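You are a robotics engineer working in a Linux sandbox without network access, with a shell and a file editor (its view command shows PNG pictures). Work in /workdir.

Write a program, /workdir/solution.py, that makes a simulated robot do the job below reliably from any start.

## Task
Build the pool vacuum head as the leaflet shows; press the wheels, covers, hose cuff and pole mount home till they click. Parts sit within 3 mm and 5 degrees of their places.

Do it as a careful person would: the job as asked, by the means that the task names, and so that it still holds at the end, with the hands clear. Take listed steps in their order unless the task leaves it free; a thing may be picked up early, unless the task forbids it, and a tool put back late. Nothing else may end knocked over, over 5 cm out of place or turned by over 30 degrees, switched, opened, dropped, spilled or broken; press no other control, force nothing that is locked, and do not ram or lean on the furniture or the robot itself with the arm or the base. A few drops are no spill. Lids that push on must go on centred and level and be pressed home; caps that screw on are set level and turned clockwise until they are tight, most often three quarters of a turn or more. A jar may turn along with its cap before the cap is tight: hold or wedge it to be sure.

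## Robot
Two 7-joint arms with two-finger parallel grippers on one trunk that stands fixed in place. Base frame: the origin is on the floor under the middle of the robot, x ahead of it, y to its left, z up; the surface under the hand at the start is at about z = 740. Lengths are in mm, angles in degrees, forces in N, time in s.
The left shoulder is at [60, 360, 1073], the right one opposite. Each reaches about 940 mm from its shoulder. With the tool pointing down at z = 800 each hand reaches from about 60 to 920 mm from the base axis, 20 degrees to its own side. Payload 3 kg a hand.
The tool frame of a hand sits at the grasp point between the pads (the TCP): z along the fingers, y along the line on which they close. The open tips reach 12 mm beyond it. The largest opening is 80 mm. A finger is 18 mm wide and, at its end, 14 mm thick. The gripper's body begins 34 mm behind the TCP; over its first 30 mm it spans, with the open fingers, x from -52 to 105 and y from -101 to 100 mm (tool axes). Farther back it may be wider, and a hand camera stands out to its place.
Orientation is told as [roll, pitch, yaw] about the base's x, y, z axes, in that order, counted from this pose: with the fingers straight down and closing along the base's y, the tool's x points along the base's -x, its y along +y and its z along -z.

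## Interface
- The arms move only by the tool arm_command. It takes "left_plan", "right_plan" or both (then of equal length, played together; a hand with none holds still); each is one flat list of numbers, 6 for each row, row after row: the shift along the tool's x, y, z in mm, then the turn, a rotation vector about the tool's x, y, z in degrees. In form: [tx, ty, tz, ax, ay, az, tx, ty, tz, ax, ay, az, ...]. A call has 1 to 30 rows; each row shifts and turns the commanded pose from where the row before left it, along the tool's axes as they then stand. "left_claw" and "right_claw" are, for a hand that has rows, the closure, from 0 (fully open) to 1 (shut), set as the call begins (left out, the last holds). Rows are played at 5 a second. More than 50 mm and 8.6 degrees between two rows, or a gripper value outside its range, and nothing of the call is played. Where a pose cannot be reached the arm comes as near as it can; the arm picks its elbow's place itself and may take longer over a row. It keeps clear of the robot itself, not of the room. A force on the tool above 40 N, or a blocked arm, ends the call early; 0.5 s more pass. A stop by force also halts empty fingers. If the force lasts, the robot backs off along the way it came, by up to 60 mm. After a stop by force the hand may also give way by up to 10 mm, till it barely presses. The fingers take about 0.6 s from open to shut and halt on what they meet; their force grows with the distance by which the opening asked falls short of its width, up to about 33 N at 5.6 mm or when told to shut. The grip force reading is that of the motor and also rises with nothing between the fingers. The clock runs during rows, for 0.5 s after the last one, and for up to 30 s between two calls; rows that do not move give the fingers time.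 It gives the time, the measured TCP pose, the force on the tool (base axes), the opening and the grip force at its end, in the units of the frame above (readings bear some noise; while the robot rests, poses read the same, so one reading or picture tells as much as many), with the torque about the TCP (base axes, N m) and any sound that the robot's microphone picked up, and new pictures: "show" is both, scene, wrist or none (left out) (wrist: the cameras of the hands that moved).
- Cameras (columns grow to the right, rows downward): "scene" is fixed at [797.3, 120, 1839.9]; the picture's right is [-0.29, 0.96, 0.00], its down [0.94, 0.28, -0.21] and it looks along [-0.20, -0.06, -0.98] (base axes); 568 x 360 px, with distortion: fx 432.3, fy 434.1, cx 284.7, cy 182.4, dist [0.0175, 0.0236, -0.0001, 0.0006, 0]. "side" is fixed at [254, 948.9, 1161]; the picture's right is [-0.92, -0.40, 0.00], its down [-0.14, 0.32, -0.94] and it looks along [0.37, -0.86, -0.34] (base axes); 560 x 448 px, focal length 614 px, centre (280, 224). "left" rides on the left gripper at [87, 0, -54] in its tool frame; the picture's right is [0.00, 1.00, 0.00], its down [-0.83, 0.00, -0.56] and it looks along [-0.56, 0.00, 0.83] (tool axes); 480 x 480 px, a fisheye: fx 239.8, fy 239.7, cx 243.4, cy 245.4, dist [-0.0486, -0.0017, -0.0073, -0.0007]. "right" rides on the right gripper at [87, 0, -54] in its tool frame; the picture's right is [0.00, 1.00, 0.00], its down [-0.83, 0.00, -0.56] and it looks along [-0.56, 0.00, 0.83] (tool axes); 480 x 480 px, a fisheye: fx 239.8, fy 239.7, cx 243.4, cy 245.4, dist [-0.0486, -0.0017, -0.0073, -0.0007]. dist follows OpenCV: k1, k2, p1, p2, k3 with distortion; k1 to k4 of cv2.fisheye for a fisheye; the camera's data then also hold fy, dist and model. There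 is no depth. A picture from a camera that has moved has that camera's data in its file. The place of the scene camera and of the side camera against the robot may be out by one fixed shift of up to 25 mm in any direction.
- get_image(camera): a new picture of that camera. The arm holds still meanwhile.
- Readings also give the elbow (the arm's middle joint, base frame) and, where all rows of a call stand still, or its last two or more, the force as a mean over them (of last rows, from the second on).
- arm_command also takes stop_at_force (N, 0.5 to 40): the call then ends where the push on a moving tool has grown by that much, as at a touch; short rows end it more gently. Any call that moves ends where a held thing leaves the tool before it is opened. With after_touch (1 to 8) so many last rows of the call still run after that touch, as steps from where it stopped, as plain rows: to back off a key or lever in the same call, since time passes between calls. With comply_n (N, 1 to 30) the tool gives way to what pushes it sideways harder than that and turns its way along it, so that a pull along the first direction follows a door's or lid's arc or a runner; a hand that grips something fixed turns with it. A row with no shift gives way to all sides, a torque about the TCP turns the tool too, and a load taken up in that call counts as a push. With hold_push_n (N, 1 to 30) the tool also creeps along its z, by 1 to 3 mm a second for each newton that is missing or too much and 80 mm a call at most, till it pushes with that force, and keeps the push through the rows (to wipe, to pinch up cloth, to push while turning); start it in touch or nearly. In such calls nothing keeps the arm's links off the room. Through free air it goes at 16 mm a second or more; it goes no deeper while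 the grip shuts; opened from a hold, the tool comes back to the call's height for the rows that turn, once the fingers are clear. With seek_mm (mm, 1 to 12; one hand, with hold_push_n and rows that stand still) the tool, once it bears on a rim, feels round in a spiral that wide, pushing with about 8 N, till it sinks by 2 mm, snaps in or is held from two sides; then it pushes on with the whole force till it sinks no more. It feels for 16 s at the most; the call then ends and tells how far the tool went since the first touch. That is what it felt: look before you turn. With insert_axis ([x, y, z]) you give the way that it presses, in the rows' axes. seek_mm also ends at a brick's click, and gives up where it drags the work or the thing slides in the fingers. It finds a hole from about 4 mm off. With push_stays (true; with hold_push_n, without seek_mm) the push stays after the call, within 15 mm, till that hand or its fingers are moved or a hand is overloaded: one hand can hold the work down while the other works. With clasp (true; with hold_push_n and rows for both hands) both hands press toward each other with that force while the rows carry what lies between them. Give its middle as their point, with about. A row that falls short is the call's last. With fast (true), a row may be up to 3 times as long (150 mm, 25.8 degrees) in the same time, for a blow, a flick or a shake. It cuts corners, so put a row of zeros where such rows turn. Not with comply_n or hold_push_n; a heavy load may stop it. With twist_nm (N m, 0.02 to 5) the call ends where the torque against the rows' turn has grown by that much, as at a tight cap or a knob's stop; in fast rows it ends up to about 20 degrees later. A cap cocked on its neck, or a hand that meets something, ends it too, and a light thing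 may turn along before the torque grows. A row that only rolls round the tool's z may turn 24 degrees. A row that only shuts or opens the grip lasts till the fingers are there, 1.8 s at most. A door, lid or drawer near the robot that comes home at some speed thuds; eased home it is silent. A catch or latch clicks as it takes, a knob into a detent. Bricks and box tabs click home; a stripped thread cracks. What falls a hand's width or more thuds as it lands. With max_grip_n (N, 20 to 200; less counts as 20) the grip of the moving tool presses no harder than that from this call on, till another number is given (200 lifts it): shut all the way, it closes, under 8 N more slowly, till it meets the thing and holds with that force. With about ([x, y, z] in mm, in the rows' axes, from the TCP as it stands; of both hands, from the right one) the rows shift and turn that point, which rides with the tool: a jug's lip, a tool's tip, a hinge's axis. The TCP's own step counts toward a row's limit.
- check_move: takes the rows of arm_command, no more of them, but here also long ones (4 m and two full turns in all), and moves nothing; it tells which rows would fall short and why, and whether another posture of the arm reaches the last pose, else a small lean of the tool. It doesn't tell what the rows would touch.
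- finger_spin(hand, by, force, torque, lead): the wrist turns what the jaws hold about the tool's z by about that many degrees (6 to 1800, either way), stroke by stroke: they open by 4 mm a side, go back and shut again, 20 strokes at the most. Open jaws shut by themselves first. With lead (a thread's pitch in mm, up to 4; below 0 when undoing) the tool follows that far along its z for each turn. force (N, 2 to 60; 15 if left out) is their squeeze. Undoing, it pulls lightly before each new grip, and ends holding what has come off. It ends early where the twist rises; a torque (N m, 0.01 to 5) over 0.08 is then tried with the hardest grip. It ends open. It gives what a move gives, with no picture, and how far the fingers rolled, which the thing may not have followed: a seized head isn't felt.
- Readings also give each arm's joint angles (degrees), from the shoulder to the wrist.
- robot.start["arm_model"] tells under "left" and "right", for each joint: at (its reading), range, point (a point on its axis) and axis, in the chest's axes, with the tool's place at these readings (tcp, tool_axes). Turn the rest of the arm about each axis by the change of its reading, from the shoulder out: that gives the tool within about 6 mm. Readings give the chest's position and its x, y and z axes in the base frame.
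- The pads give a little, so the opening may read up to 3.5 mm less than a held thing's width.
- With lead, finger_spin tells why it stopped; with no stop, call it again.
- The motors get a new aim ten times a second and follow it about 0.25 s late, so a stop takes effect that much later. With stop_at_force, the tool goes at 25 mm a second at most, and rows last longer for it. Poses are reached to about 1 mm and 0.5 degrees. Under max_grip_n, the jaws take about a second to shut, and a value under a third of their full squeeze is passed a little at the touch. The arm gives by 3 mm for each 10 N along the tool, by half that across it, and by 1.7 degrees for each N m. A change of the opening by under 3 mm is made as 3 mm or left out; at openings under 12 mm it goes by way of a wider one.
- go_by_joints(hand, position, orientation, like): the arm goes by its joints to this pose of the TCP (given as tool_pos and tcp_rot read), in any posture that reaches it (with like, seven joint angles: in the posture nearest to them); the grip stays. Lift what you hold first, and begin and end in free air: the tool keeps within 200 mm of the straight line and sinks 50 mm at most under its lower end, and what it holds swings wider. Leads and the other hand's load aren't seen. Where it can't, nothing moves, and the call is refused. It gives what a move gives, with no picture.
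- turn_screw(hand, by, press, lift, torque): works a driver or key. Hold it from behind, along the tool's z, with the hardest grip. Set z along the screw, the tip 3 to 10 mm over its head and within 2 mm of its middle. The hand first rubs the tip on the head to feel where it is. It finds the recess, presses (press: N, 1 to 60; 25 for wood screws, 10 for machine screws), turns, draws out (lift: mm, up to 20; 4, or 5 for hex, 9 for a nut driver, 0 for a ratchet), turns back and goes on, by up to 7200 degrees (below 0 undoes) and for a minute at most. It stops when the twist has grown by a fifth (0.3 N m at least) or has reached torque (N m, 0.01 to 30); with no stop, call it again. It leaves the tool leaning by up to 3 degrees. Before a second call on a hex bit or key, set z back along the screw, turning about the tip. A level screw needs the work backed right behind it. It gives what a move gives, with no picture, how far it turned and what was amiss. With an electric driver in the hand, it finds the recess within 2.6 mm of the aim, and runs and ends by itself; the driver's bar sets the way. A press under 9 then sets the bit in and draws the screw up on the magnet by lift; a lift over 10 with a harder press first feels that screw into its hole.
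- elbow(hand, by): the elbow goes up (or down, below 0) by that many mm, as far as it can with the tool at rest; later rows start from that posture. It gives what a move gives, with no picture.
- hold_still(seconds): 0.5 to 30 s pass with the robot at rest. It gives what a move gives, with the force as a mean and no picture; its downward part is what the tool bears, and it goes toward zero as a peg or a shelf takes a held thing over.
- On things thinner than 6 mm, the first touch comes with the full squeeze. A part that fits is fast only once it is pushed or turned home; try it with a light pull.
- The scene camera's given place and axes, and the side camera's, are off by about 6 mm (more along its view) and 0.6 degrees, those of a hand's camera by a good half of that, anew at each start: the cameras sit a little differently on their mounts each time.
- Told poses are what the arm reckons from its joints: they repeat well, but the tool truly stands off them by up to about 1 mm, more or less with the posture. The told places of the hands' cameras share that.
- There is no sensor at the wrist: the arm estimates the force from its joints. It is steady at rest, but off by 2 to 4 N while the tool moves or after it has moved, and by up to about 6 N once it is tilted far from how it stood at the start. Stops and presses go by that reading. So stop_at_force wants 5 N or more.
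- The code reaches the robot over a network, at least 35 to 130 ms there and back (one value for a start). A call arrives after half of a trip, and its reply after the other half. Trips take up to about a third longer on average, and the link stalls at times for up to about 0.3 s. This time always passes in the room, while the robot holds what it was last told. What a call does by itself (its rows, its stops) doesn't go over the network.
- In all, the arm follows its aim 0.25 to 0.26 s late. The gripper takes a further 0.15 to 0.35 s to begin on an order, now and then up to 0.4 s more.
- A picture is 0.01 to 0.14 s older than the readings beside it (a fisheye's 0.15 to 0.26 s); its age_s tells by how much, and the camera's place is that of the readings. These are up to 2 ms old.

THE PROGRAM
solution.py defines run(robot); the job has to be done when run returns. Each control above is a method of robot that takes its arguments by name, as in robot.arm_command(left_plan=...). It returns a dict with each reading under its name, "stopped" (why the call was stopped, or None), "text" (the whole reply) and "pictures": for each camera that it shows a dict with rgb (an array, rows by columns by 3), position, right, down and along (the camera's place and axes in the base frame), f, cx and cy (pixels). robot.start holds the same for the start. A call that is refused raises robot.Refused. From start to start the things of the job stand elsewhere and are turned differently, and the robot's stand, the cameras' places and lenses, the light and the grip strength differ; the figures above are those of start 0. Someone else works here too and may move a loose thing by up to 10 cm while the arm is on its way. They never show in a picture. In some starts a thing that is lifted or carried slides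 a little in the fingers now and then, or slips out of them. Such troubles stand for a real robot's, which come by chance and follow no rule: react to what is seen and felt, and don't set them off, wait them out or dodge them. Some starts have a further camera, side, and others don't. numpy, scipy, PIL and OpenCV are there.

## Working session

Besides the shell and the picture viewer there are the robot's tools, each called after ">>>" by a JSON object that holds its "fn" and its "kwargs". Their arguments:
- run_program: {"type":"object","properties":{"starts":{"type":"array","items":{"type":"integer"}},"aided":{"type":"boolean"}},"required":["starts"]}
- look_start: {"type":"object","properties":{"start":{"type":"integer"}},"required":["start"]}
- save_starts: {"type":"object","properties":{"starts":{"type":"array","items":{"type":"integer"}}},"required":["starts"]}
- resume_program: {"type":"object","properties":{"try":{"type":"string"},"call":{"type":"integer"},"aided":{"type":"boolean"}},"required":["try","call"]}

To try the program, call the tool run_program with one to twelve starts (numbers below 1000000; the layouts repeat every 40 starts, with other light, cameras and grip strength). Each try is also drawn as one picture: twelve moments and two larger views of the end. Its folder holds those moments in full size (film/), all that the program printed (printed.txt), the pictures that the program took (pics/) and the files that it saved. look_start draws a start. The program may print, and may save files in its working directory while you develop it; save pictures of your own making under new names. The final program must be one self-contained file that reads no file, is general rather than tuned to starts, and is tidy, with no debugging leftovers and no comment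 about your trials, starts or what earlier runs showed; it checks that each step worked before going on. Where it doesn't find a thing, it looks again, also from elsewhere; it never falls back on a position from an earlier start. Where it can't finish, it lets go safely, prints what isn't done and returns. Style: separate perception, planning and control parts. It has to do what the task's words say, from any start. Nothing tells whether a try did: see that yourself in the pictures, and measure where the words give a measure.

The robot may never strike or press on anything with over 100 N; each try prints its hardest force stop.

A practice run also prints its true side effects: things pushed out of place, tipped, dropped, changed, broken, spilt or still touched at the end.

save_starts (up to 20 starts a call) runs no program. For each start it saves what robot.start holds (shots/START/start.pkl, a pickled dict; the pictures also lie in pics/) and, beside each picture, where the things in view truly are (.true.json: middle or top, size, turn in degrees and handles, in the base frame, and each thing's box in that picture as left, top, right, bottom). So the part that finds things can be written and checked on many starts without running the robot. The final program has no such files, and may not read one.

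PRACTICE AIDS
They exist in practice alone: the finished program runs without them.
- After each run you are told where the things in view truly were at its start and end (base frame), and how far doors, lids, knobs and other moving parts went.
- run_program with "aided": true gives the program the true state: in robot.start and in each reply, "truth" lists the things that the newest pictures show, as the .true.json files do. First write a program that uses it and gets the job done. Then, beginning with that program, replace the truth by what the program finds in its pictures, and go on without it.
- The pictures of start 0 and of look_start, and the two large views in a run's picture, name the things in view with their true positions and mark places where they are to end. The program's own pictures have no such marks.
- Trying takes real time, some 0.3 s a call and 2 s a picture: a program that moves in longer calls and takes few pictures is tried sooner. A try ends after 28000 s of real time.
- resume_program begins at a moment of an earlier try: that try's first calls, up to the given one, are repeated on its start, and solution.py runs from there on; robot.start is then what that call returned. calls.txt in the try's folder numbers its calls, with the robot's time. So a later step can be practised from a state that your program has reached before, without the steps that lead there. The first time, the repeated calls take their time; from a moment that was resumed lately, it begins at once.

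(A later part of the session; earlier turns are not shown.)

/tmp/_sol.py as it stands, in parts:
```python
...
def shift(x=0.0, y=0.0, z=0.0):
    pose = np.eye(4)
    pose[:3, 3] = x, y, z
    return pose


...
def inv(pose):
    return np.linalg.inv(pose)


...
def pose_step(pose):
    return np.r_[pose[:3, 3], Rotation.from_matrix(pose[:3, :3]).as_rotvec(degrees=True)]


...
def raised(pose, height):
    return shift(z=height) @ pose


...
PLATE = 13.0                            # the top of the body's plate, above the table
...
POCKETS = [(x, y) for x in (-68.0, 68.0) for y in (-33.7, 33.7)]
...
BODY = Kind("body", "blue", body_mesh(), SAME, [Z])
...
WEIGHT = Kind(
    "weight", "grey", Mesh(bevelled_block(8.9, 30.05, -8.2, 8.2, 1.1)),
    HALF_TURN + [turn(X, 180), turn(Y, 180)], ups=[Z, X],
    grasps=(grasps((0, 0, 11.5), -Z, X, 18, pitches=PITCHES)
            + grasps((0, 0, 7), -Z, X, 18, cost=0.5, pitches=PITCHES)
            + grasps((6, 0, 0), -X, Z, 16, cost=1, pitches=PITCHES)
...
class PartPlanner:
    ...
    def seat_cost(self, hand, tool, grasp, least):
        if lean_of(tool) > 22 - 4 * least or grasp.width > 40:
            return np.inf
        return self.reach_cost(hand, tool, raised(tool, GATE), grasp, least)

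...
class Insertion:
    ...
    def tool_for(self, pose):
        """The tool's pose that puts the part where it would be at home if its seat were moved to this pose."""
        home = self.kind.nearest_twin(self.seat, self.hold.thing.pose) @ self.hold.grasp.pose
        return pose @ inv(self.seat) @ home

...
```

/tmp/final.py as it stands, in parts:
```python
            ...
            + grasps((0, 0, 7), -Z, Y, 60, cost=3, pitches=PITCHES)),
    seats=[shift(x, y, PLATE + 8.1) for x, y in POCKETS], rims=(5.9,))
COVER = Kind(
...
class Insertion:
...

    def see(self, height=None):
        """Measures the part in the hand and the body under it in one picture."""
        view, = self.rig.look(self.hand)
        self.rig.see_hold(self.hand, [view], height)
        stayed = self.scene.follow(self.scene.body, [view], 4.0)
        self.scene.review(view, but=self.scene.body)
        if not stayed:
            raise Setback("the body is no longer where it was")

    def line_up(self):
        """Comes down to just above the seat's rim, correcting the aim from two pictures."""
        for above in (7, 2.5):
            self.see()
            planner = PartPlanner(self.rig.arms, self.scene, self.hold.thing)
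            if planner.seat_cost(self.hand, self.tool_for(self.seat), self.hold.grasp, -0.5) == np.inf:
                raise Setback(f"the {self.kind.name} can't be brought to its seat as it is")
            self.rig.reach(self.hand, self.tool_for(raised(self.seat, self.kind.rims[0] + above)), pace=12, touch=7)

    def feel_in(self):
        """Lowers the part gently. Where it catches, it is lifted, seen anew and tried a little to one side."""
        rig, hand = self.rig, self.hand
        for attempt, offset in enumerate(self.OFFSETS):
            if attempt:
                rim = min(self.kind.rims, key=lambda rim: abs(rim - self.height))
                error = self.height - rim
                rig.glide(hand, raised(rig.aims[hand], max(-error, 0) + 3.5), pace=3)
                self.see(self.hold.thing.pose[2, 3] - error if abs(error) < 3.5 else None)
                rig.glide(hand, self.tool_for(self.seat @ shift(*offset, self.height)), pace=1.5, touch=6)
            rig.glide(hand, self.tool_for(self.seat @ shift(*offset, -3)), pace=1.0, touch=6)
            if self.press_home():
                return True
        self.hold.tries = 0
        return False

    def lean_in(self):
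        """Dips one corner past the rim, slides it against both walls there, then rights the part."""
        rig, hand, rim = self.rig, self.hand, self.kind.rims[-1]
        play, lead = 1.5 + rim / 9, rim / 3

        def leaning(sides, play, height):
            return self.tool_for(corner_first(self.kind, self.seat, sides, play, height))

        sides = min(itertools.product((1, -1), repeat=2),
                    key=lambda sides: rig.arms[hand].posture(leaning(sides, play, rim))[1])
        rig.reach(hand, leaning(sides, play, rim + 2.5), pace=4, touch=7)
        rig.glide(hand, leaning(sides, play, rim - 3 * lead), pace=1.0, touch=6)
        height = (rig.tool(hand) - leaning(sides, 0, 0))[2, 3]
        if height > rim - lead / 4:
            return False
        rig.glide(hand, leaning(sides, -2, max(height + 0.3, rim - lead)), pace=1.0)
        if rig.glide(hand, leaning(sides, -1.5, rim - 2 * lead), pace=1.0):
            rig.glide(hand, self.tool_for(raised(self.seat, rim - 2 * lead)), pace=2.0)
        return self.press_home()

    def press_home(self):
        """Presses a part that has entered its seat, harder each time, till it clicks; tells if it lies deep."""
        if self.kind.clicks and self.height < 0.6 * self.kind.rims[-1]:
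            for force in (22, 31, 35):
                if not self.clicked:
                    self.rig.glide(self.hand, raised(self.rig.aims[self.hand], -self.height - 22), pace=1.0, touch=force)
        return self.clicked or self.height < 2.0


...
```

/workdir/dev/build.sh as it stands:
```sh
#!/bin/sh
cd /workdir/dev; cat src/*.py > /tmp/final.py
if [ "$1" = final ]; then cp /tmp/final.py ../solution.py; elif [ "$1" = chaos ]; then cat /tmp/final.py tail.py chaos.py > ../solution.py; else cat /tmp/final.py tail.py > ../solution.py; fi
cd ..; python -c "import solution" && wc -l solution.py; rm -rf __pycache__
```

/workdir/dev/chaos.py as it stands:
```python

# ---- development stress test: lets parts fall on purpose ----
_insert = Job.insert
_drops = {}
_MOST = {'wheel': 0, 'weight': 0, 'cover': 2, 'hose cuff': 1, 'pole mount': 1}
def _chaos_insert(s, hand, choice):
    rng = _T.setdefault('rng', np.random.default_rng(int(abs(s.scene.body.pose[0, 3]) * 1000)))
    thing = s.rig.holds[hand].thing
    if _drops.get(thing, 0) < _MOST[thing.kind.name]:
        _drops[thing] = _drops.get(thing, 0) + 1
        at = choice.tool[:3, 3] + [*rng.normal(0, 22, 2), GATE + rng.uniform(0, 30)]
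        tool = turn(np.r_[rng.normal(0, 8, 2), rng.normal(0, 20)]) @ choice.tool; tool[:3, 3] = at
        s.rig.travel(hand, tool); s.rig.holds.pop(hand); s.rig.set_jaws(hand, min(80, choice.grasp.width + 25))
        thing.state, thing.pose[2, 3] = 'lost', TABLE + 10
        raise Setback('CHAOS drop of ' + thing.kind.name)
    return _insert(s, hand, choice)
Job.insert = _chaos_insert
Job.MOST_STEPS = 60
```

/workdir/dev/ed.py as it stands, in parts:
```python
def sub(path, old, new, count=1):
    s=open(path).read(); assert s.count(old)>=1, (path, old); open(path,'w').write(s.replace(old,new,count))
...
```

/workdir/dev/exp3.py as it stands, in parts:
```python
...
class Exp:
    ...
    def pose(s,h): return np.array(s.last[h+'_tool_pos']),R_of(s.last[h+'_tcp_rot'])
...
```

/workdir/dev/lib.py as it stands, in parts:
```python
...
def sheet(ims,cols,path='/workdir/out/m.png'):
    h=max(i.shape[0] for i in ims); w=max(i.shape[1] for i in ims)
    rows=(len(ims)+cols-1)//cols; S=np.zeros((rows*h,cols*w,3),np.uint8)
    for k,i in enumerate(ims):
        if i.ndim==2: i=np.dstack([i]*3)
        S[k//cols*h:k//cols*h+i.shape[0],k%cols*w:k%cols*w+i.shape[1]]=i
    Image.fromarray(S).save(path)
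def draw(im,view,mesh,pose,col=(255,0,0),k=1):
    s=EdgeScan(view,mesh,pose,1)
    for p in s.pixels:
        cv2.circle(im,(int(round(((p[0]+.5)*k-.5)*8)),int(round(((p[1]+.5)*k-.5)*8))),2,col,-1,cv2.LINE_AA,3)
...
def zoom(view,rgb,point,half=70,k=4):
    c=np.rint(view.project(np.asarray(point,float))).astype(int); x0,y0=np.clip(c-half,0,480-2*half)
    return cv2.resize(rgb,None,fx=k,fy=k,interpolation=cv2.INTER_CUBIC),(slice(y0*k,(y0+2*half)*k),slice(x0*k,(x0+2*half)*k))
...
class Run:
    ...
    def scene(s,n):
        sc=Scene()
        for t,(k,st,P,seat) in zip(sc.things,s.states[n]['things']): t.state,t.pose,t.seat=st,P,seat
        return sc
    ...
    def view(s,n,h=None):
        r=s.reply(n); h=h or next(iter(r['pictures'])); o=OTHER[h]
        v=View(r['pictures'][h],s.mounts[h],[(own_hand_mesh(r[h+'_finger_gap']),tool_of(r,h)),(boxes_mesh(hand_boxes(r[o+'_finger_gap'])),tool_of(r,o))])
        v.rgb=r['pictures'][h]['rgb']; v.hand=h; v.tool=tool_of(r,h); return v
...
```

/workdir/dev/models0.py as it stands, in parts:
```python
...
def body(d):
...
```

```bash
cd /workdir/dev; cat src/40_planning.py; cat tail.py
```

```text
# ======================================================================================
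# Planning
# ======================================================================================

GATE = 75.0        # straight approaches begin this far out
BERTH = 14.0       # free moves keep this far from everything
CRUISE = 800.0     # and stay this high, since loose things may have been moved
MOST_LEAN = 42.0   # of the tool from the vertical, near the table


def about(axis, angles):
    return Rotation.from_rotvec(np.multiply.outer(np.nan_to_num(angles), axis)).as_matrix()


class Arm:
    """Kinematics of one arm. A posture is its seven joint angles."""

    UPPER, FORE, HAND = np.array([[82.5, 0, 316], [-82.5, 0, 384], [-88, 0, 207]])
    RADII = np.array([85, 80, 80, 80, 75, 75, 80, 85, 62.0])

    def __init__(self, model, chest):
        self.shoulder = np.add(chest, model["point"][0])
        self.limits = np.array(model["range"], float)
        self.signs = np.where(np.arange(7) % 2, 1.0, np.sign(model["axis"][0][2]))
        self.failures = []  # tool poses at which a step has gone wrong
        side = np.sign(self.shoulder[1])
        self.parked = self.posture(shift(330, 520 * side, TABLE + 290) @ turn(Z, 30 * side) @ TOOL_DOWN)[0]

    def forward(self, postures):
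        """The tool's poses, and the middles of balls (RADII) that fill the links."""
        q = np.radians(np.atleast_2d(postures) * self.signs).T
        upper = about(Z, q[0]) @ about(Y, q[1]) @ about(Z, q[2])
        fore = upper @ about(Y, q[3])
        hand = fore @ about(Z, q[4]) @ about(Y, q[5])
        elbow = self.shoulder + upper @ self.UPPER
        wrist = elbow + fore @ self.FORE
        tools = np.tile(np.eye(4), (len(wrist), 1, 1))
        tools[:, :3, :3], tools[:, :3, 3] = hand @ about(Z, q[6]), wrist + hand @ self.HAND
        balls = [self.shoulder + share * (elbow - self.shoulder) for share in (0, 0.35, 0.7, 1)]
        balls += [wrist - share * fore[..., 2] for share in (290, 190, 95, 0)]
        return tools, np.stack(balls + [wrist + hand @ (self.HAND * X)], 1)

    def postures(self, tool):
        """All postures with the tool at this pose, in closed form for each angle of the last joint."""
        q7 = np.radians(np.arange(*self.limits[6], 1.5)) * self.signs[6]
        hand = tool[:3, :3] @ about(Z, -q7)
        back = np.einsum("nji,nj->ni", hand, self.shoulder - tool[:3, 3] + hand @ self.HAND)
        upper, fore = np.linalg.norm(self.UPPER), np.linalg.norm(self.FORE)
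        bend = ((back ** 2).sum(1) - upper ** 2 - fore ** 2) / (2 * upper * fore)
        q4 = (np.arccos(np.clip(bend, -1, 1)) + np.arctan2(*self.UPPER[::2]) - np.arctan2(*self.FORE[::2]))
        seen = -self.FORE - about(Y, -q4) @ self.UPPER
        slant = seen[:, 2] / np.hypot(back[:, 0], back[:, 2])
        real = (np.abs(bend) < 1) & (np.abs(slant) < 1)
        if not real.any():
            return np.zeros((0, 7))
        q4, q7, hand, back, seen, slant = (v[real] for v in (q4, q7, hand, back, seen, slant))
        found = []
        for wrist in (1, -1):
            q6 = wrist * np.arccos(slant) - np.arctan2(back[:, 0], back[:, 2])
            bent = np.einsum("nij,nj->ni", about(Y, q6), back)
            q5 = np.arctan2(0, seen[:, 0]) - np.arctan2(bent[:, 1], bent[:, 0])
            m = hand @ about(Y, -q6) @ about(Z, -q5) @ about(Y, -q4)
            found += [np.column_stack([np.arctan2(s * m[:, 1, 2], s * m[:, 0, 2]),
                                       s * np.arccos(np.clip(m[:, 2, 2], -1, 1)),
                                       np.arctan2(s * m[:, 2, 1], -s * m[:, 2, 0]), q4, q5, q6, q7])
                      for s in (1, -1)]
        low, high = self.limits.T
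        found = (np.degrees(np.vstack(found)) * self.signs - low) % 360 + low
        return found[((found > low + 4) & (found < high - 4)).all(1)]

    def strain(self, postures):
        """Grows near the joints' limits, near full stretch and away from elbow up."""
        room = np.minimum(postures - self.limits[:, 0], self.limits[:, 1] - postures)
        return ((np.maximum(0, 28 - room) ** 2).sum(-1) / 120
                + (np.maximum(0, 62 - postures[..., 3]) / 14) ** 2
                + ((postures[..., [0, 2, 4]] / [70, 55, 90]) ** 2).sum(-1))

    def posture(self, tool, like=None):
        """The easiest posture for a tool pose and its strain; (None, inf) if out of reach."""
        found = self.postures(tool)
        if not len(found):
            return None, np.inf
        strain = self.strain(found)
        best = (strain if like is None else strain + (((found - like) / 12) ** 2).sum(1)).argmin()
        return found[best], strain[best]


def box_distance(boxes, points):
    """The least distance from any of the points to any of the boxes; below zero inside."""
    if not len(points):
        return np.inf
    out = [np.maximum(boxes[:, 0, i, None] - points[:, i], points[:, i] - boxes[:, 1, i, None]) for i in range(3)]
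    deepest = np.maximum(np.maximum(out[0], out[1]), out[2]).min()
    return deepest if deepest < 0 else np.sqrt(sum(np.maximum(one, 0) ** 2 for one in out).min())


def lowest(tool, boxes):
    return (apply(tool, boxes.mean(1))[:, 2] - (boxes[:, 1] - boxes[:, 0]) / 2 @ np.abs(tool[2, :3])).min()


class Obstacles:
    """The table and the surfaces of some things, to measure a hand's distance from."""

    def __init__(self, things):
        self.floor = TABLE
        self.points = np.concatenate([np.zeros((0, 3))] + [
            apply(thing.pose, thing.kind.mesh.surface[0]) for thing in things])
        self.tree = cKDTree(self.points)

    def distance(self, tool, boxes, limit):
        """From boxes that ride with the tool to the nearest thing or the table, up to the limit."""
        least = min(limit, lowest(tool, boxes) - self.floor)
        low, high = boxes.min((0, 1)) - limit, boxes.max((0, 1)) + limit
        local = tool[:3, :3].T @ (self.points[self.points[:, 2] > lowest(tool, boxes) - limit] - tool[:3, 3]).T
        near = ((local > low[:, None]) & (local < high[:, None])).all(0)
        return min(least, box_distance(boxes, local[:, near].T))

    def ball_distance(self, balls):
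        """From the balls of an arm's links to the nearest thing or the table."""
        nearest = self.tree.query(balls, distance_upper_bound=150)[0]
        return (np.minimum(nearest, balls[..., 2] - TABLE) - Arm.RADII).min()


def load_boxes(kind, grip, gap):
    """The boxes of a hand, with one more round the part that it holds."""
    corners = apply(inv(grip), kind.mesh.corners)
    return np.concatenate([hand_boxes(gap), [[corners.min(0), corners.max(0)]]])


def lean_of(tool):
    return math.degrees(math.acos(max(-1.0, min(1.0, -tool[2, 2]))))


def gate_of(tool):
    """Where the straight way along the fingers to a pick begins."""
    return backed(tool, GATE / np.cos(np.radians(lean_of(tool))))


@dataclass
class Choice:
    """One way to do a step: the hand, the tool's pose, the grasp, and what all the rest costs."""
    cost: float = np.inf
    hand: str = None
    tool: np.ndarray = None
    grasp: Grasp = None
    seat: int = None


def cheapest(choices):
    return min(choices, key=lambda choice: choice.cost, default=Choice())


def room_between(given, taken):
    """How far apart two hands with these grasps stay as they come and go, up to 7 mm."""
    room, boxes = 7.0, hand_boxes(given.gap)
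    low, high = boxes.min((0, 1)) - room, boxes.max((0, 1)) + room
    for giver, taker in ((0, 0), (0, 15), (15, 0), (0, 35), (35, 0)):
        if room > 0:
            points = apply(inv(backed(given.pose, giver)) @ backed(taken.pose, taker), hand_outline(taken.gap))
            room = min(room, box_distance(boxes, points[((points > low) & (points < high)).all(1)]))
    return room


@lru_cache(maxsize=None)
def exchange(kind, given, taken):
    """The best pose, in a part's frame, for a second hand to take it in this grasp."""
    choices = []
    for twin in kind.turns:
        tool = twin @ taken.pose
        between = angle_between(given.pose[:3, 2], tool[:3, 2])
        room = room_between(given, Grasp(tool, taken.width)) if between > 75 else 0
        if room > 2:
            choices.append(Choice(8 / room + ((between - 100) / 60) ** 2, tool=tool))
    return cheapest(choices)


def rough_grasps(kind, pose):
    """Yields grasps from above on a part however it lies, the firmest first."""
    leans = [np.eye(4)] + [turn(turn(Z, heading)[:3, 0], lean) for lean in (20, 36) for heading in range(0, 360, 45)]
    found = []
    for lean, yaw in itertools.product(leans, range(0, 180, 15)):
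        axes = inv(pose) @ shift(*pose[:3, 3]) @ lean @ turn(Z, yaw) @ TOOL_DOWN
        points = apply(inv(axes), kind.mesh.surface[0][:2000])
        for along, depth in itertools.product((0, -10, 10, -22, 22, -45, 45), (26, 18, 12, 8)):
            column = points[np.abs(points[:, 0] - along) < 9]
            tips = column[:, 2].min(initial=np.inf) + depth
            held = column[column[:, 2] < tips]
            core = held[(np.abs(held[:, 0] - along) < 6) & (held[:, 2] < tips - 3), 1]
            if len(core) > 8 and 8 < np.ptp(held[:, 1]) < 68:
                low, high = held[:, 1].min(), held[:, 1].max()
                first, second = held[held[:, 1] < low + 1].mean(0), held[held[:, 1] > high - 1].mean(0)
                wedge, skew = high - low - np.ptp(core), np.hypot(*(second - first)[::2]) / (high - low)
                cost = (0.6 * wedge ** 2 + 10 * skew ** 2 + (np.hypot(along, (low + high) / 2) / 12) ** 2
                        + (14 / depth) ** 2 + (lean_of(lean @ TOOL_DOWN) / 20) ** 2)
                found.append((cost, axes @ shift(along, (low + high) / 2, tips - 12), high - low))
    for cost, grip, width in sorted(found, key=lambda one: one[0])[:1500]:
        yield from (Grasp(grip @ twin, width, cost, rough=True) for twin in HALF_TURN)


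class PartPlanner:
    """Finds the way of one part to a free seat: pick, hand over or set down, and insert."""

    HANDOVER, DETOUR = 6.0, 25.0

    def __init__(self, arms, scene, thing):
        self.arms, self.scene, self.thing, self.kind = arms, scene, thing, thing.kind
        self.obstacles = Obstacles(scene.besides(thing))
        self.insertion = lru_cache(maxsize=None)(self.insertion)
        self.handover = lru_cache(maxsize=None)(self.handover)

    def reach_cost(self, hand, tool, gate, grasp, least):
        """The cost of coming straight from the gate to a tool pose and working the jaws there.

        It is inf if that leaves less room than the least, and grows with each failure at such a pose.
        """
        if lean_of(tool) > MOST_LEAN:
            return np.inf
        arm, boxes, room = self.arms[hand], hand_boxes(grasp.gap, grasp.width), 6.0
        for share in (0, 0.2, 0.45, 0.7, 1):
            room = min(room, self.obstacles.distance(shift(*share * (gate - tool)[:3, 3]) @ tool, boxes, 6))
            if room < least:
                return np.inf
        posture, strain = arm.posture(tool)
        if posture is None:
            return np.inf
        outer = arm.posture(gate, posture)[0]
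        if outer is None or np.abs(outer - posture).max() > 45:
            return np.inf
        if self.obstacles.ball_distance(arm.forward([posture, outer])[1]) < BERTH:
            return np.inf
        failures = sum(max(gap_between(other, tool)) < 12 for other in arm.failures)
        return strain + (lean_of(tool) / 20) ** 2 + 2 / max(room, 0.5) + 4 * failures

    def seat_cost(self, hand, tool, grasp, least):
        if lean_of(tool) > 22 - 4 * least or grasp.width > 40:
            return np.inf
        return self.reach_cost(hand, tool, raised(tool, GATE), grasp, least)

    def insertion(self, hand, grasp):
        """The best free seat for the part as this hand holds it."""
        choices = []
        for seat in self.open_seats:
            for twin in self.kind.turns:
                tool = self.scene.body.pose @ self.kind.seats[seat] @ twin @ grasp.pose
                choices.append(Choice(self.seat_cost(hand, tool, grasp, 0.3), hand, tool, grasp, seat))
        return cheapest(choices)

    @cached_property
    def open_seats(self):
        """The free seats that no loose thing lies in or over."""
        strays = Obstacles([thing for thing in self.scene.among("loose") if thing not in (self.thing, self.scene.body)])
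        seats = {seat: apply(self.scene.body.pose @ self.kind.seats[seat], self.kind.mesh.surface[0])
                 for seat in self.scene.free_seats(self.kind)}
        return [seat for seat, points in seats.items()
                if strays.tree.query(np.vstack([points, points + 15 * Z]), distance_upper_bound=2.5)[0].min() > 2]

    def handover(self, hand, grasp, depth=2):
        """The best grasp for the other hand to take the part in, on its way to a seat."""
        best, taker = Choice(), OTHER[hand]
        for taken in sorted(self.kind.grasps, key=lambda one: one.cost):
            rest = self.HANDOVER + taken.cost
            if rest >= best.cost:
                break
            onward = self.insertion(taker, taken).cost
            if depth > 1 and onward > self.HANDOVER and taken.cost < 1.6:
                onward = min(onward, self.handover(taker, taken, depth - 1).cost)
            if rest + onward < best.cost:
                meeting = exchange(self.kind, grasp, taken)
                best = cheapest([best, Choice(rest + onward + meeting.cost, taker, meeting.tool, taken)])
        return best

    def onward_cost(self, hand, grasp):
        direct = self.insertion(hand, grasp).cost
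        return direct if direct < self.HANDOVER else min(direct, self.handover(hand, grasp).cost)

    def take_cost(self, hand, tool, grasp, least=1.2):
        return self.reach_cost(hand, tool, gate_of(tool), grasp, least)

    def pick(self, pose, detour=DETOUR):
        """The best pick of the part at this pose; detour is the cost of setting it down elsewhere."""
        best = Choice()
        for grasp, hand in itertools.product(sorted(self.kind.grasps, key=lambda one: one.cost), self.arms):
            tools = sorted((pose @ twin @ grasp.pose for twin in self.kind.turns), key=lean_of)
            if grasp.cost >= best.cost or lean_of(tools[0]) > MOST_LEAN:
                continue
            reach = cheapest(Choice(self.take_cost(hand, tool, grasp), tool=tool)
                             for tool in tools if grasp.cost + (lean_of(tool) / 20) ** 2 < best.cost)
            if grasp.cost + reach.cost < best.cost:
                cost = grasp.cost + reach.cost + min(self.onward_cost(hand, grasp), detour)
                best = cheapest([best, Choice(cost, hand, reach.tool, grasp)])
        for grasp in rough_grasps(self.kind, pose) if best.cost > detour + 8 else ():
            if detour + 8 + grasp.cost >= best.cost:
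                break
            tool = pose @ grasp.pose
            best = cheapest([best] + [Choice(detour + 5 + grasp.cost + self.take_cost(hand, tool, grasp),
                                             hand, tool, grasp) for hand in self.arms])
        return best

    def press(self):
        """The best pose of a hand with its fingertips, a little apart, just over the top of the seated part."""
        top = np.r_[self.thing.pose[:2, 3], apply(self.thing.pose, self.kind.mesh.corners)[:, 2].max() + 18]
        grasp = Grasp(np.eye(4), 0.0)
        tools = [frame(top, side * self.scene.body.pose[:3, 0], -Z) for side in (1, -1)]
        return cheapest(Choice(self.take_cost(hand, tool, grasp), hand, tool, grasp)
                        for hand in self.arms for tool in tools)

    def set_down(self, hand, grasp):
        """Where to lay the held part on the table so that it can be taken well from there."""
        hanging = TOOL_DOWN @ inv(grasp.pose)
        hanging = raised(hanging, -min(apply(hanging, self.kind.mesh.corners)[:, 2].min(), -14))
        hanging[:2, 3] = 0
        settled = min((self.kind.resting(up) @ twin for up in self.kind.ups for twin in self.kind.turns),
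                      key=lambda pose: lean_of(pose @ grasp.pose))
        fallback = Choice()
        for spot in itertools.islice(self.free_spots(), 8):
            for rest in (settled, hanging):
                tools = [shift(*spot, TABLE) @ turn(Z, yaw) @ rest @ grasp.pose for yaw in range(0, 360, 30)]
                choices = [Choice(self.reach_cost(hand, tool, raised(tool, GATE), grasp, 0.5), hand, tool, grasp)
                           for tool in tools]
                choices = sorted((one for one in choices if one.cost < np.inf), key=lambda one: one.cost)
                for choice in choices[:2]:
                    if rest is hanging or self.pick(choice.tool @ inv(grasp.pose), np.inf).cost < self.DETOUR:
                        return choice
                if choices:
                    fallback = cheapest([fallback] + choices)
                    break
        return fallback

    def free_spots(self):
        """Yields places of bare table that lie well apart, the roomiest and handiest first."""
        spots = plane_points(360, 780, -380, 380, 20).reshape(-1, 3) + (TABLE + 12) * Z
        room = np.minimum(self.obstacles.tree.query(spots)[0] - self.kind.mesh.radius, 60)
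        order, given = np.argsort(np.linalg.norm(spots[:, :2] - (480, 0), axis=1) / 8 - room), []
        for spot in spots[order][room[order] > 15, :2]:
            if all(np.linalg.norm(spot - other) > 70 for other in given):
                given.append(spot)
                yield spot

    def crowding(self, pose):
        """Whether the part at this pose would come close to another thing."""
        return self.obstacles.tree.query(apply(pose, self.kind.mesh.surface[0]))[0].min() < 8

    def meeting_place(self, hand, given, taken):
        """The best pose of the part for a handover: low, easy for both arms, over bare table."""
        grasps = {hand: given, OTHER[hand]: taken}
        left, right = (grasps[side].pose[:3, 2] for side in ("left", "right"))
        middle = (given.pose[:3, 3] + taken.pose[:3, 3]) / 2
        down = left + right if np.linalg.norm(left + right) > 0.3 else -given.pose[:3, 0]
        pair, found = frame(middle, right - left, down), []
        for x, y, forward in itertools.product((380, 460, 540, 620), (-120, 0, 120), (0, 25)):
            below = self.obstacles.tree.query([x, y, TABLE + 15])[0]
            for height in (110, 140, 180, 240):
                pose = shift(x, y, TABLE + height) @ turn(Y, -forward) @ frame((0, 0, 0), Y, -Z) @ inv(pair)
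                cost = height / 40 + 3 * (below < 45)
                for side, grasp in grasps.items():
                    cost += self.meeting_cost(side, pose @ grasp.pose, grasp) if cost < np.inf else 0
                if cost < np.inf:
                    found.append(Choice(cost, tool=pose))
                    break
        return cheapest(found).tool

    def meeting_cost(self, hand, tool, grasp):
        arm = self.arms[hand]
        if self.obstacles.distance(tool, load_boxes(self.kind, grasp.pose, 80), 30) < BERTH + 8:
            return np.inf
        posture, strain = arm.posture(tool)
        if posture is None:
            return np.inf
        outer = arm.posture(backed(tool, GATE), posture)[0]
        if outer is None or np.abs(outer - posture).max() > 45:
            return np.inf
        clear = self.obstacles.ball_distance(arm.forward([posture, outer])[1]) > BERTH + 8
        return strain if clear else np.inf


class PathPlanner:
    """Finds moves by the joints that keep one arm and its load off the things and the other arm."""

    def __init__(self, arm, boxes, obstacles, other_arm, other_posture, other_boxes):
        self.arm, self.boxes, self.obstacles = arm, boxes, obstacles
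        tools, balls = other_arm.forward(other_posture)
        self.other_tool, self.other_balls, self.other_boxes = tools[0], balls[0], other_boxes
        self.outline = boxes_mesh(boxes).surface[0][::6]

    def room(self, posture):
        """The least distance from the arm in this posture to anything, up to twice the berth."""
        (tool,), (balls,) = self.arm.forward(posture)
        apart = np.linalg.norm(balls[:, None] - self.other_balls, axis=2) - Arm.RADII[:, None] - Arm.RADII
        outline = apply(tool, self.outline)
        to_links = np.linalg.norm(outline[:, None] - self.other_balls, axis=2) - Arm.RADII
        back = inv(self.other_tool)
        to_hand = [box_distance(self.other_boxes, apply(back, balls[i:i + 1])) - Arm.RADII[i] for i in (-3, -2, -1)]
        return min(self.obstacles.distance(tool, self.boxes, 2 * BERTH), self.obstacles.ball_distance(balls),
                   apart.min(), to_links.min(), *to_hand, box_distance(self.other_boxes, apply(back, outline)))

    def is_clear(self, start, goal, least):
        steps = np.linspace(start, goal, int(np.abs((goal - start) * [1, 1, 1, 1, 0.5, 0.5, 0.25]).max() / 1.5) + 3)
        places = self.arm.forward(steps)[0][:, :3, 3]
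        if places[:, 2].min() < min(places[0, 2], places[-1, 2]) - 35:
            return False
        order = np.argsort(np.random.default_rng(0).random(len(steps)))
        return all(self.room(steps[i]) >= least for i in order)

    def paths(self, start, goal):
        """Yields clear lists of postures that end at the goal, the shortest first."""
        ends = [lowest(tool, self.boxes) for tool in self.arm.forward([start, goal])[0]]
        self.obstacles.floor = min(CRUISE, *ends) - BERTH
        least = min(BERTH, self.room(start) - 1, self.room(goal) - 1)
        if self.room(goal) < 4:
            return
        lift, random = -np.eye(7)[1], np.random.default_rng(0)
        routes = [[]] + [[start + share * (goal - start) + angle * lift for share in shares]
                         for angle in (5, 10, 18, 30) for shares in ((0.5,), (0.2, 0.8), (0, 0.5, 1))]
        routes += [[start + 12 * lift, self.arm.parked, goal + 12 * lift]]
        routes += [[start + 8 * lift, (start + goal) / 2 + 15 * lift + random.normal(0, 22, 7), goal + 8 * lift]
                   for _ in range(40)]
        for route in routes:
            stops = [start] + [np.clip(via, self.arm.limits[:, 0] + 6, self.arm.limits[:, 1] - 6)
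                               for via in route] + [goal]
            if all(self.is_clear(a, b, least) for a, b in zip(stops, stops[1:])):
                yield stops[1:]


def corner_first(kind, seat, sides, play, height):
    """A snug part's pose when it leans so that the corner of its foot on these sides leads.

    That corner is at this height over its place in the seat, with this much play to both its walls.
    It lies lower than the two corners next to it by a third of the seat's depth.
    """
    corner = np.multiply(kind.snug_corner, (*sides, 1))
    lean = turn(np.degrees([-1 / corner[1], 1 / corner[0], 0]) * kind.rims[-1] / 6)
    aside = np.multiply(sides, play if kind.hollow else -play)
    return seat @ shift(*aside, height) @ shift(*corner) @ lean @ shift(*-corner)


def viewpoints(arm, boxes, obstacles, target, height, heading, aside):
    """Tool poses that put the camera over a target, best first.

    heading counts from the arm's reach; aside is how far the camera should be off the target's vertical.
    """
    outward = np.degrees(np.arctan2(*(target - arm.shoulder)[1::-1]))
    found = []
    for yaw, lean, off in itertools.product(range(-180, 180, 30), (0, 18, 35), (37, 87)):
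        tool = (shift(*target) @ turn(Z, outward) @ turn(Y, -lean) @ turn(Z, yaw) @ TOOL_DOWN
                @ shift(off - CAMERA_X, 0, -height))
        posture, strain = arm.posture(tool)
        cost = strain + (lean / 18) ** 2 + (off != aside) + (((yaw - heading + 180) % 360 - 180) / 25) ** 2
        found.append((cost, tool, posture))
    for cost, tool, posture in sorted(found, key=lambda one: one[0]):
        if (cost < np.inf and obstacles.distance(tool, boxes, 30) > BERTH + 10
                and obstacles.ball_distance(arm.forward(posture)[1]) > BERTH + 10):
            yield tool


# ---- development trace (not part of the final program) ----
import pickle, time, traceback
_run = run
_T = {'f': None, 'clock': 0, 'n': 0}
def _p(*a):
    print(f"{_T['clock']:6.1f} #{_T['n']:<3}", *a, file=_T['f'], flush=True)
def _r(v, n=1): return ' '.join(f'{x:.{n}f}' for x in np.ravel(v))
def _e(kind, pose):
    tr = _T.get('truth') or []; tr = tr['things'] if isinstance(tr, dict) else tr
    c = [t for t in tr if t['name'] == {'weight': 'ballast weight', 'cover': 'weight cover'}.get(kind.name, kind.name)]
    if not c or not kind.seats: return ''
    t = min(c, key=lambda t: np.linalg.norm(pose[:3, 3] - t['centre']))
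    return f" err {_r(pose[:3, 3] - t['centre'], 0)} tilt {t.get('tilt')}"
class _Tap:
    def __init__(s, robot):
        s._r = robot; s.start = robot.start; s.Refused = robot.Refused; s.log = open('log.pkl', 'wb')
        pickle.dump(('start', {}, {k: v for k, v in robot.start.items() if k != 'pictures'}), s.log)
    def __getattr__(s, name):
        def f(**k):
            job = _T['job']; state = dict(things=[(t.kind.name, t.state, None if t.pose is None else t.pose.copy(), t.seat) for t in job.scene.things], mounts=dict(job.rig.mounts), holds={h: (o.grasp.pose, o.anchor) for h, o in job.rig.holds.items()})
            try: r = getattr(s._r, name)(**k)
            except s.Refused as e:
                _p('REFUSED', name, str(e)[:200]); pickle.dump((name, k, str(e)), s.log); raise
            _T['n'] += 1; _T['clock'] = r['clock']
            c = dict(r); c['pictures'] = {h: dict(p, rgb=cv2.imencode('.png', p['rgb'])[1]) for h, p in r['pictures'].items()}
            pickle.dump((name, k, c, state), s.log); s.log.flush()
            if r.get('truth'): _T['truth'] = r['truth']
            extra = [l for l in r['text'].split('\n') if not l.startswith(('left', 'right', 'chest', 'clock', 'stopped', 'picture'))]
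            if r['stopped'] and 'as was asked' not in r['stopped']: extra.append(r['stopped'])
            if extra: _p('   text', name, extra)
            return r
        return f
def _wrap(cls, name, before=None, after=None):
    old = getattr(cls, name) if cls else globals()[name]
    def f(*a, **k):
        b = before(*a, **k) if before else None
        r = old(*a, **k)
        if after: after(r, b, *a, **k)
        return r
    setattr(cls, name, f) if cls else globals().__setitem__(name, f)
def _trace():
    _wrap(Job, '__init__', lambda s, r: _T.__setitem__('job', s))
    _wrap(Job, 'pick', lambda s, t, c: _p('PICK', t.kind.name, c.hand, f'cost {c.cost:.1f}'))
    _wrap(Job, 'insert', lambda s, h, c: _p('INSERT', h, 'seat', c.seat, f'cost {c.cost:.1f} lean {lean_of(c.tool):.0f}'))
    _wrap(Job, 'hand_over', lambda s, h, c, p: _p('HANDOVER', h, f'cost {c.cost:.1f}'))
    _wrap(Job, 'set_down', lambda s, h: _p('SETDOWN', h))
    _wrap(Job, 'look_for', lambda s, t: _p('LOOKFOR', t.kind.name))
    _wrap(Job, 'close_on', None, lambda r, b, s, h, t, P, g: _p('   closed', h, _r(s.rig.tool(h)[:3, 3]), 'ROUGH' * g.rough, f'w {g.width:.0f} lean {lean_of(s.rig.tool(h)):.0f} gap', s.rig.gap(h), 'off', _r(pose_step(inv(g.pose) @ s.rig.holds[h].anchor))))
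    _wrap(Setback, '__init__', lambda s, m: _p('SETBACK', m))
    _wrap(None, 'camera_mount', None, lambda r, b, v, p: _p('   mount', len(v), _r(pose_step(r[0]), 2), f'misfit {r[1]:.1f}'))
    _wrap(None, 'find', None, lambda r, b, k, v, kn, a, t: _p('   find', k[0].name, len(k), 'thorough' * t, [f'{o.kind.name} {_r(o.pose[:3, 3], 0)} up {_r(o.pose[2, :3])} q{o.quality:.2f}{_e(o.kind, o.pose)}' for o in r]))
    _wrap(None, 'sight_lying', None, lambda r, *a: _T.__setitem__('q', r.quality))
    _wrap(Scene, 'follow', lambda s, t, *a: t.pose, lambda r, b, s, t, v, *a: _p('   follow', t.kind.name, len(v), r, f"q{_T['q']:.2f}", _r(t.pose[:3, 3]), 'd', _r((t.pose - b)[:3, 3]), f'{gap_between(b, t.pose)[1]:.1f}deg', _e(t.kind, t.pose)))
    _wrap(None, 'fit_edges', None, lambda r, *a: _T.setdefault('s', []).append(r.support))
    _wrap(Hold, 'see', lambda s, *a: (_T.__setitem__('s', []), s.anchor)[1], lambda r, b, s, *a: _p('   hold', r, _r(pose_step(inv(b) @ s.grasp.pose)), 'SLID' * (b is not s.anchor), 'sup', _r(_T['s'][::2], 2)))
    _wrap(None, 'sight', None, lambda r, *a: _T.__setitem__('sight', r))
    _wrap(Scene, 'sits', None, lambda r, b, s, t, v: _p('   sits', r, f"q{_T['sight'].quality:.2f}", _r(pose_step(inv(s.body.pose @ t.kind.seats[t.seat]) @ _T['sight'].pose))))
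    _wrap(None, 'colour_match', None, lambda r, *a: _T.__setitem__('cm', r))
    _wrap(Scene, 'is_missing', None, lambda r, b, s, t, v: (r or t.state == 'seated') and _p('   missing', t.kind.name, t.state, r, _r(_T['cm'], 2)))
    def glided(r, b, s, h, g, **k):
        if not r or k.get('pace', 25) < 2.5:
            hold = s.holds.get(h); hs = ''
            if hold: hs = 'part in body ' + _r((inv(s.scene.body.pose) @ hold.thing.pose)[:3, 3])
            _p('   glide', h, 'ran' if r else 'STOP', k, 'to goal', _r((g - s.tool(h))[:3, 3]), hs)
    _wrap(Rig, 'glide', None, glided)
def run(robot):
    global print
    _T['f'] = open('trace.txt', 'w'); _pr = print; print = lambda *a, **k: None if str(a[0]).startswith('Setback') else _pr(*a, **k); _trace(); t = time.process_time()
    try: _run(_Tap(robot))
    except Exception: _p(traceback.format_exc()); raise
    finally: _p('END cpu', round(time.process_time() - t))
```

```bash
cd /workdir/dev; cat > /tmp/v.py <<'E'
exec(open('/workdir/dev/lib.py').read())
ims=[]
for f,ns in (('023_start126',(230,232,236)),('023_start130',(247,249,261))):
    R=Run(f)
    for n in ns:
        sc=R.scene(n); h=[t for t in sc.things if t.state=='held'][0]
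        v=R.view(n)
        seat=min((sc.body.pose@s for s in WEIGHT.seats),key=lambda p:np.linalg.norm((p-h.pose)[:3,3]))
        c=(h.pose[:3,3]+ 0.45*(v.eye-h.pose[:3,3])*[1,1,0]*0.55)
        im,sl=zoom(v,v.rgb,c,60,4)
        im=np.clip((im/255.)**0.7*330,0,255).astype(np.uint8)
        draw(im,v,h.kind.mesh,h.pose,(255,0,0),4); draw(im,v,BODY.mesh,sc.body.pose,(255,255,0),4)
        ims.append(im[sl])
        print(f,n,np.round(pose_step(inv(sc.body.pose)@h.pose),1))
sheet(ims,3)
E
python /tmp/v.py; grep -h -A40 "INSERT" /workdir/runs/023_start1*/trace.txt | grep "glide.*'pace': 1.0, 'touch': 6" | awk '{z=$NF; x=$(NF-2); if (x<0) x=-x; if (x>60 && x<75 && $(NF-1)*$(NF-1)>400) print (z>23.1?"caught":"in")}' | sort | uniq -c
```

```text
023_start126 230 [ -69.    33.9   95.9    0.5   -0.6 -180. ]
023_start126 232 [-6.820e+01  3.410e+01  3.330e+01 -1.000e-01  3.000e-01 -1.799e+02]
023_start126 236 [-6.830e+01  3.380e+01  2.980e+01  2.000e-01 -1.000e-01  1.799e+02]
023_start130 247 [-68.7 -33.9  95.7  -0.4   0.2   0.1]
023_start130 249 [-68.6 -35.2  33.4  -0.2   0.1   0.2]
023_start130 261 [-67.7 -36.1  30.2  -5.3  -0.1   0.2]
     29 caught
     48 in
```

View /workdir/out/m.png

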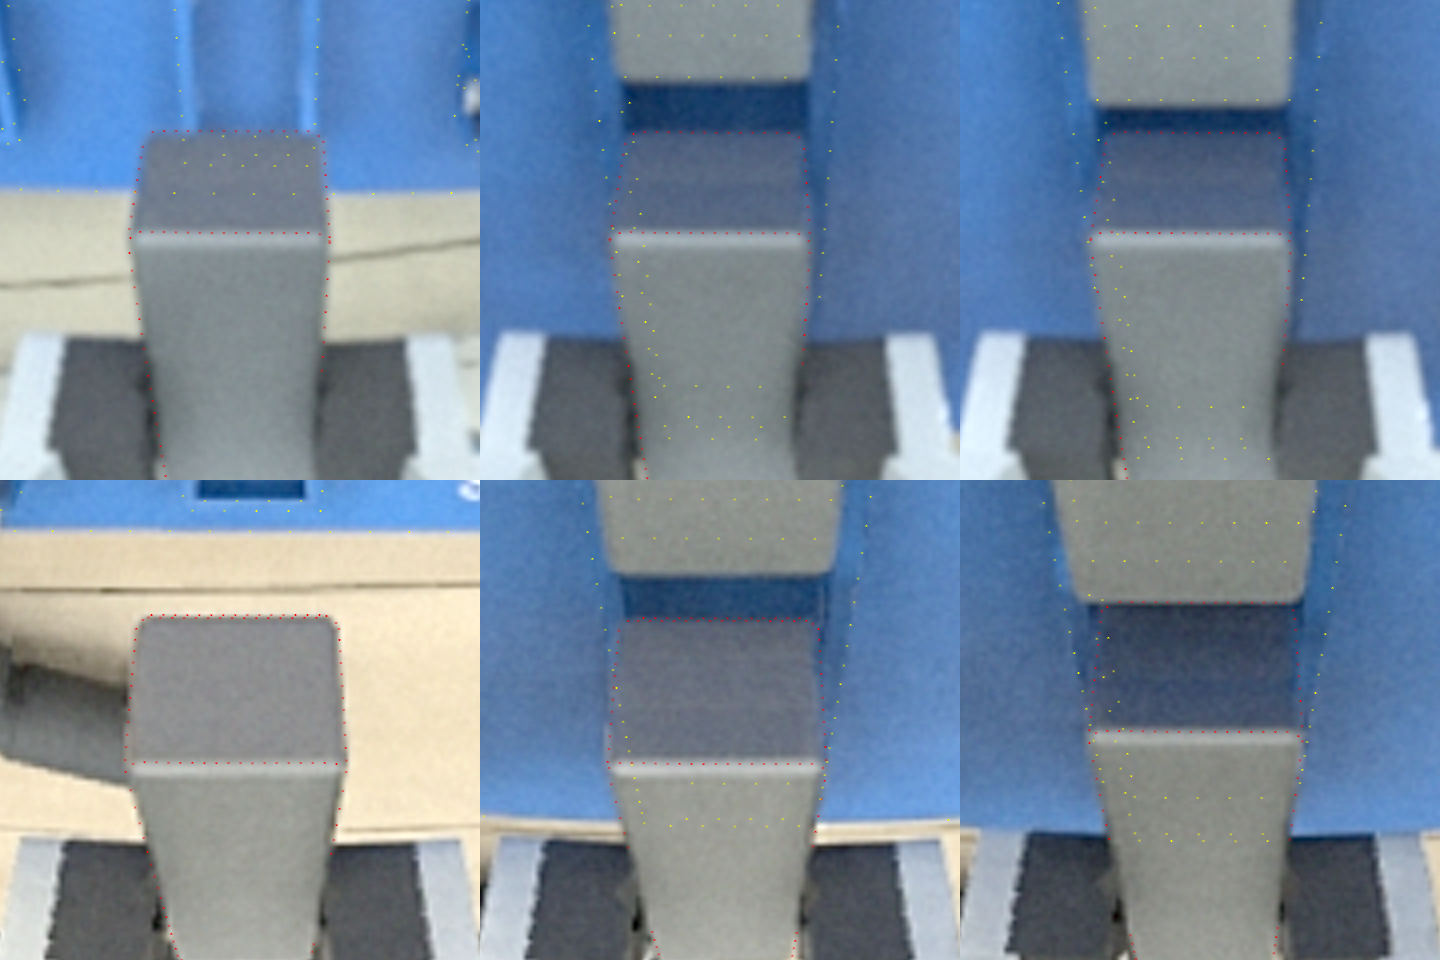

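```bash
cd /workdir/dev; rm -rf /tmp/src_024; cp -r src /tmp/src_024pre; cat ed.py; cat > /tmp/e.py <<'E'
exec(open('/workdir/dev/ed.py').read())
sub(K,'''    def see(self, height=None):
        """Measures the part in the hand and the body under it in one picture."""''','''    def tool_over(self, height, offset=(0, 0)):
        """The tool's pose that holds the part this high over its seat, and this far along the body's axes."""
        return self.tool_for(self.scene.body.pose @ shift(*offset, height) @ self.place)

    def see(self, height=None):
        """Measures the part in the hand and the body under it in one picture."""''')
sub(K,"planner.seat_cost(self.hand, self.tool_for(self.seat), self.hold.grasp, -0.5)","planner.seat_cost(self.hand, self.tool_over(0), self.hold.grasp, -0.5)")
sub(K,"self.tool_for(raised(self.seat, self.kind.rims[0] + above))","self.tool_over(self.kind.rims[0] + above)")
sub(K,"self.tool_for(self.seat @ shift(*offset, self.height))","self.tool_over(self.height, offset)")
sub(K,"self.tool_for(self.seat @ shift(*offset, -3))","self.tool_over(-3, offset)")
sub(K,"self.tool_for(raised(self.seat, rim - 2 * lead))","self.tool_over(rim - 2 * lead)")
sub(K,'''        if self.kind.clicks and self.height < 0.6 * self.kind.rims[-1]:
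            for force in (22, 31, 35):''','''        if self.height < 0.6 * self.kind.rims[-1]:
            for force in (22, 31, 35) if self.kind.clicks else (6,):''')
sub(M,"seats=[shift(x, y, PLATE + 8.1) for x, y in POCKETS], rims=(5.9,))","seats=[shift(x, y, PLATE + 8.1) for x, y in POCKETS], rims=(5.9,), snug_corner=(8.9, 30.05, -8.2))")
E
python /tmp/e.py; ./build.sh
```

```text
def sub(path, old, new, count=1):
    s=open(path).read(); assert s.count(old)>=1, (path, old); open(path,'w').write(s.replace(old,new,count))
def between(path, a, b, new):
    s=open(path).read(); i=s.index(a); j=s.index(b,i) if b else len(s); open(path,'w').write(s[:i]+new+s[j:])
G,M,C,F,P,K,J=[f'/workdir/dev/src/{n}.py' for n in ('10_geometry','20_models','30_camera','32_find','40_planning','50_control','60_job')]
2201 solution.py
```

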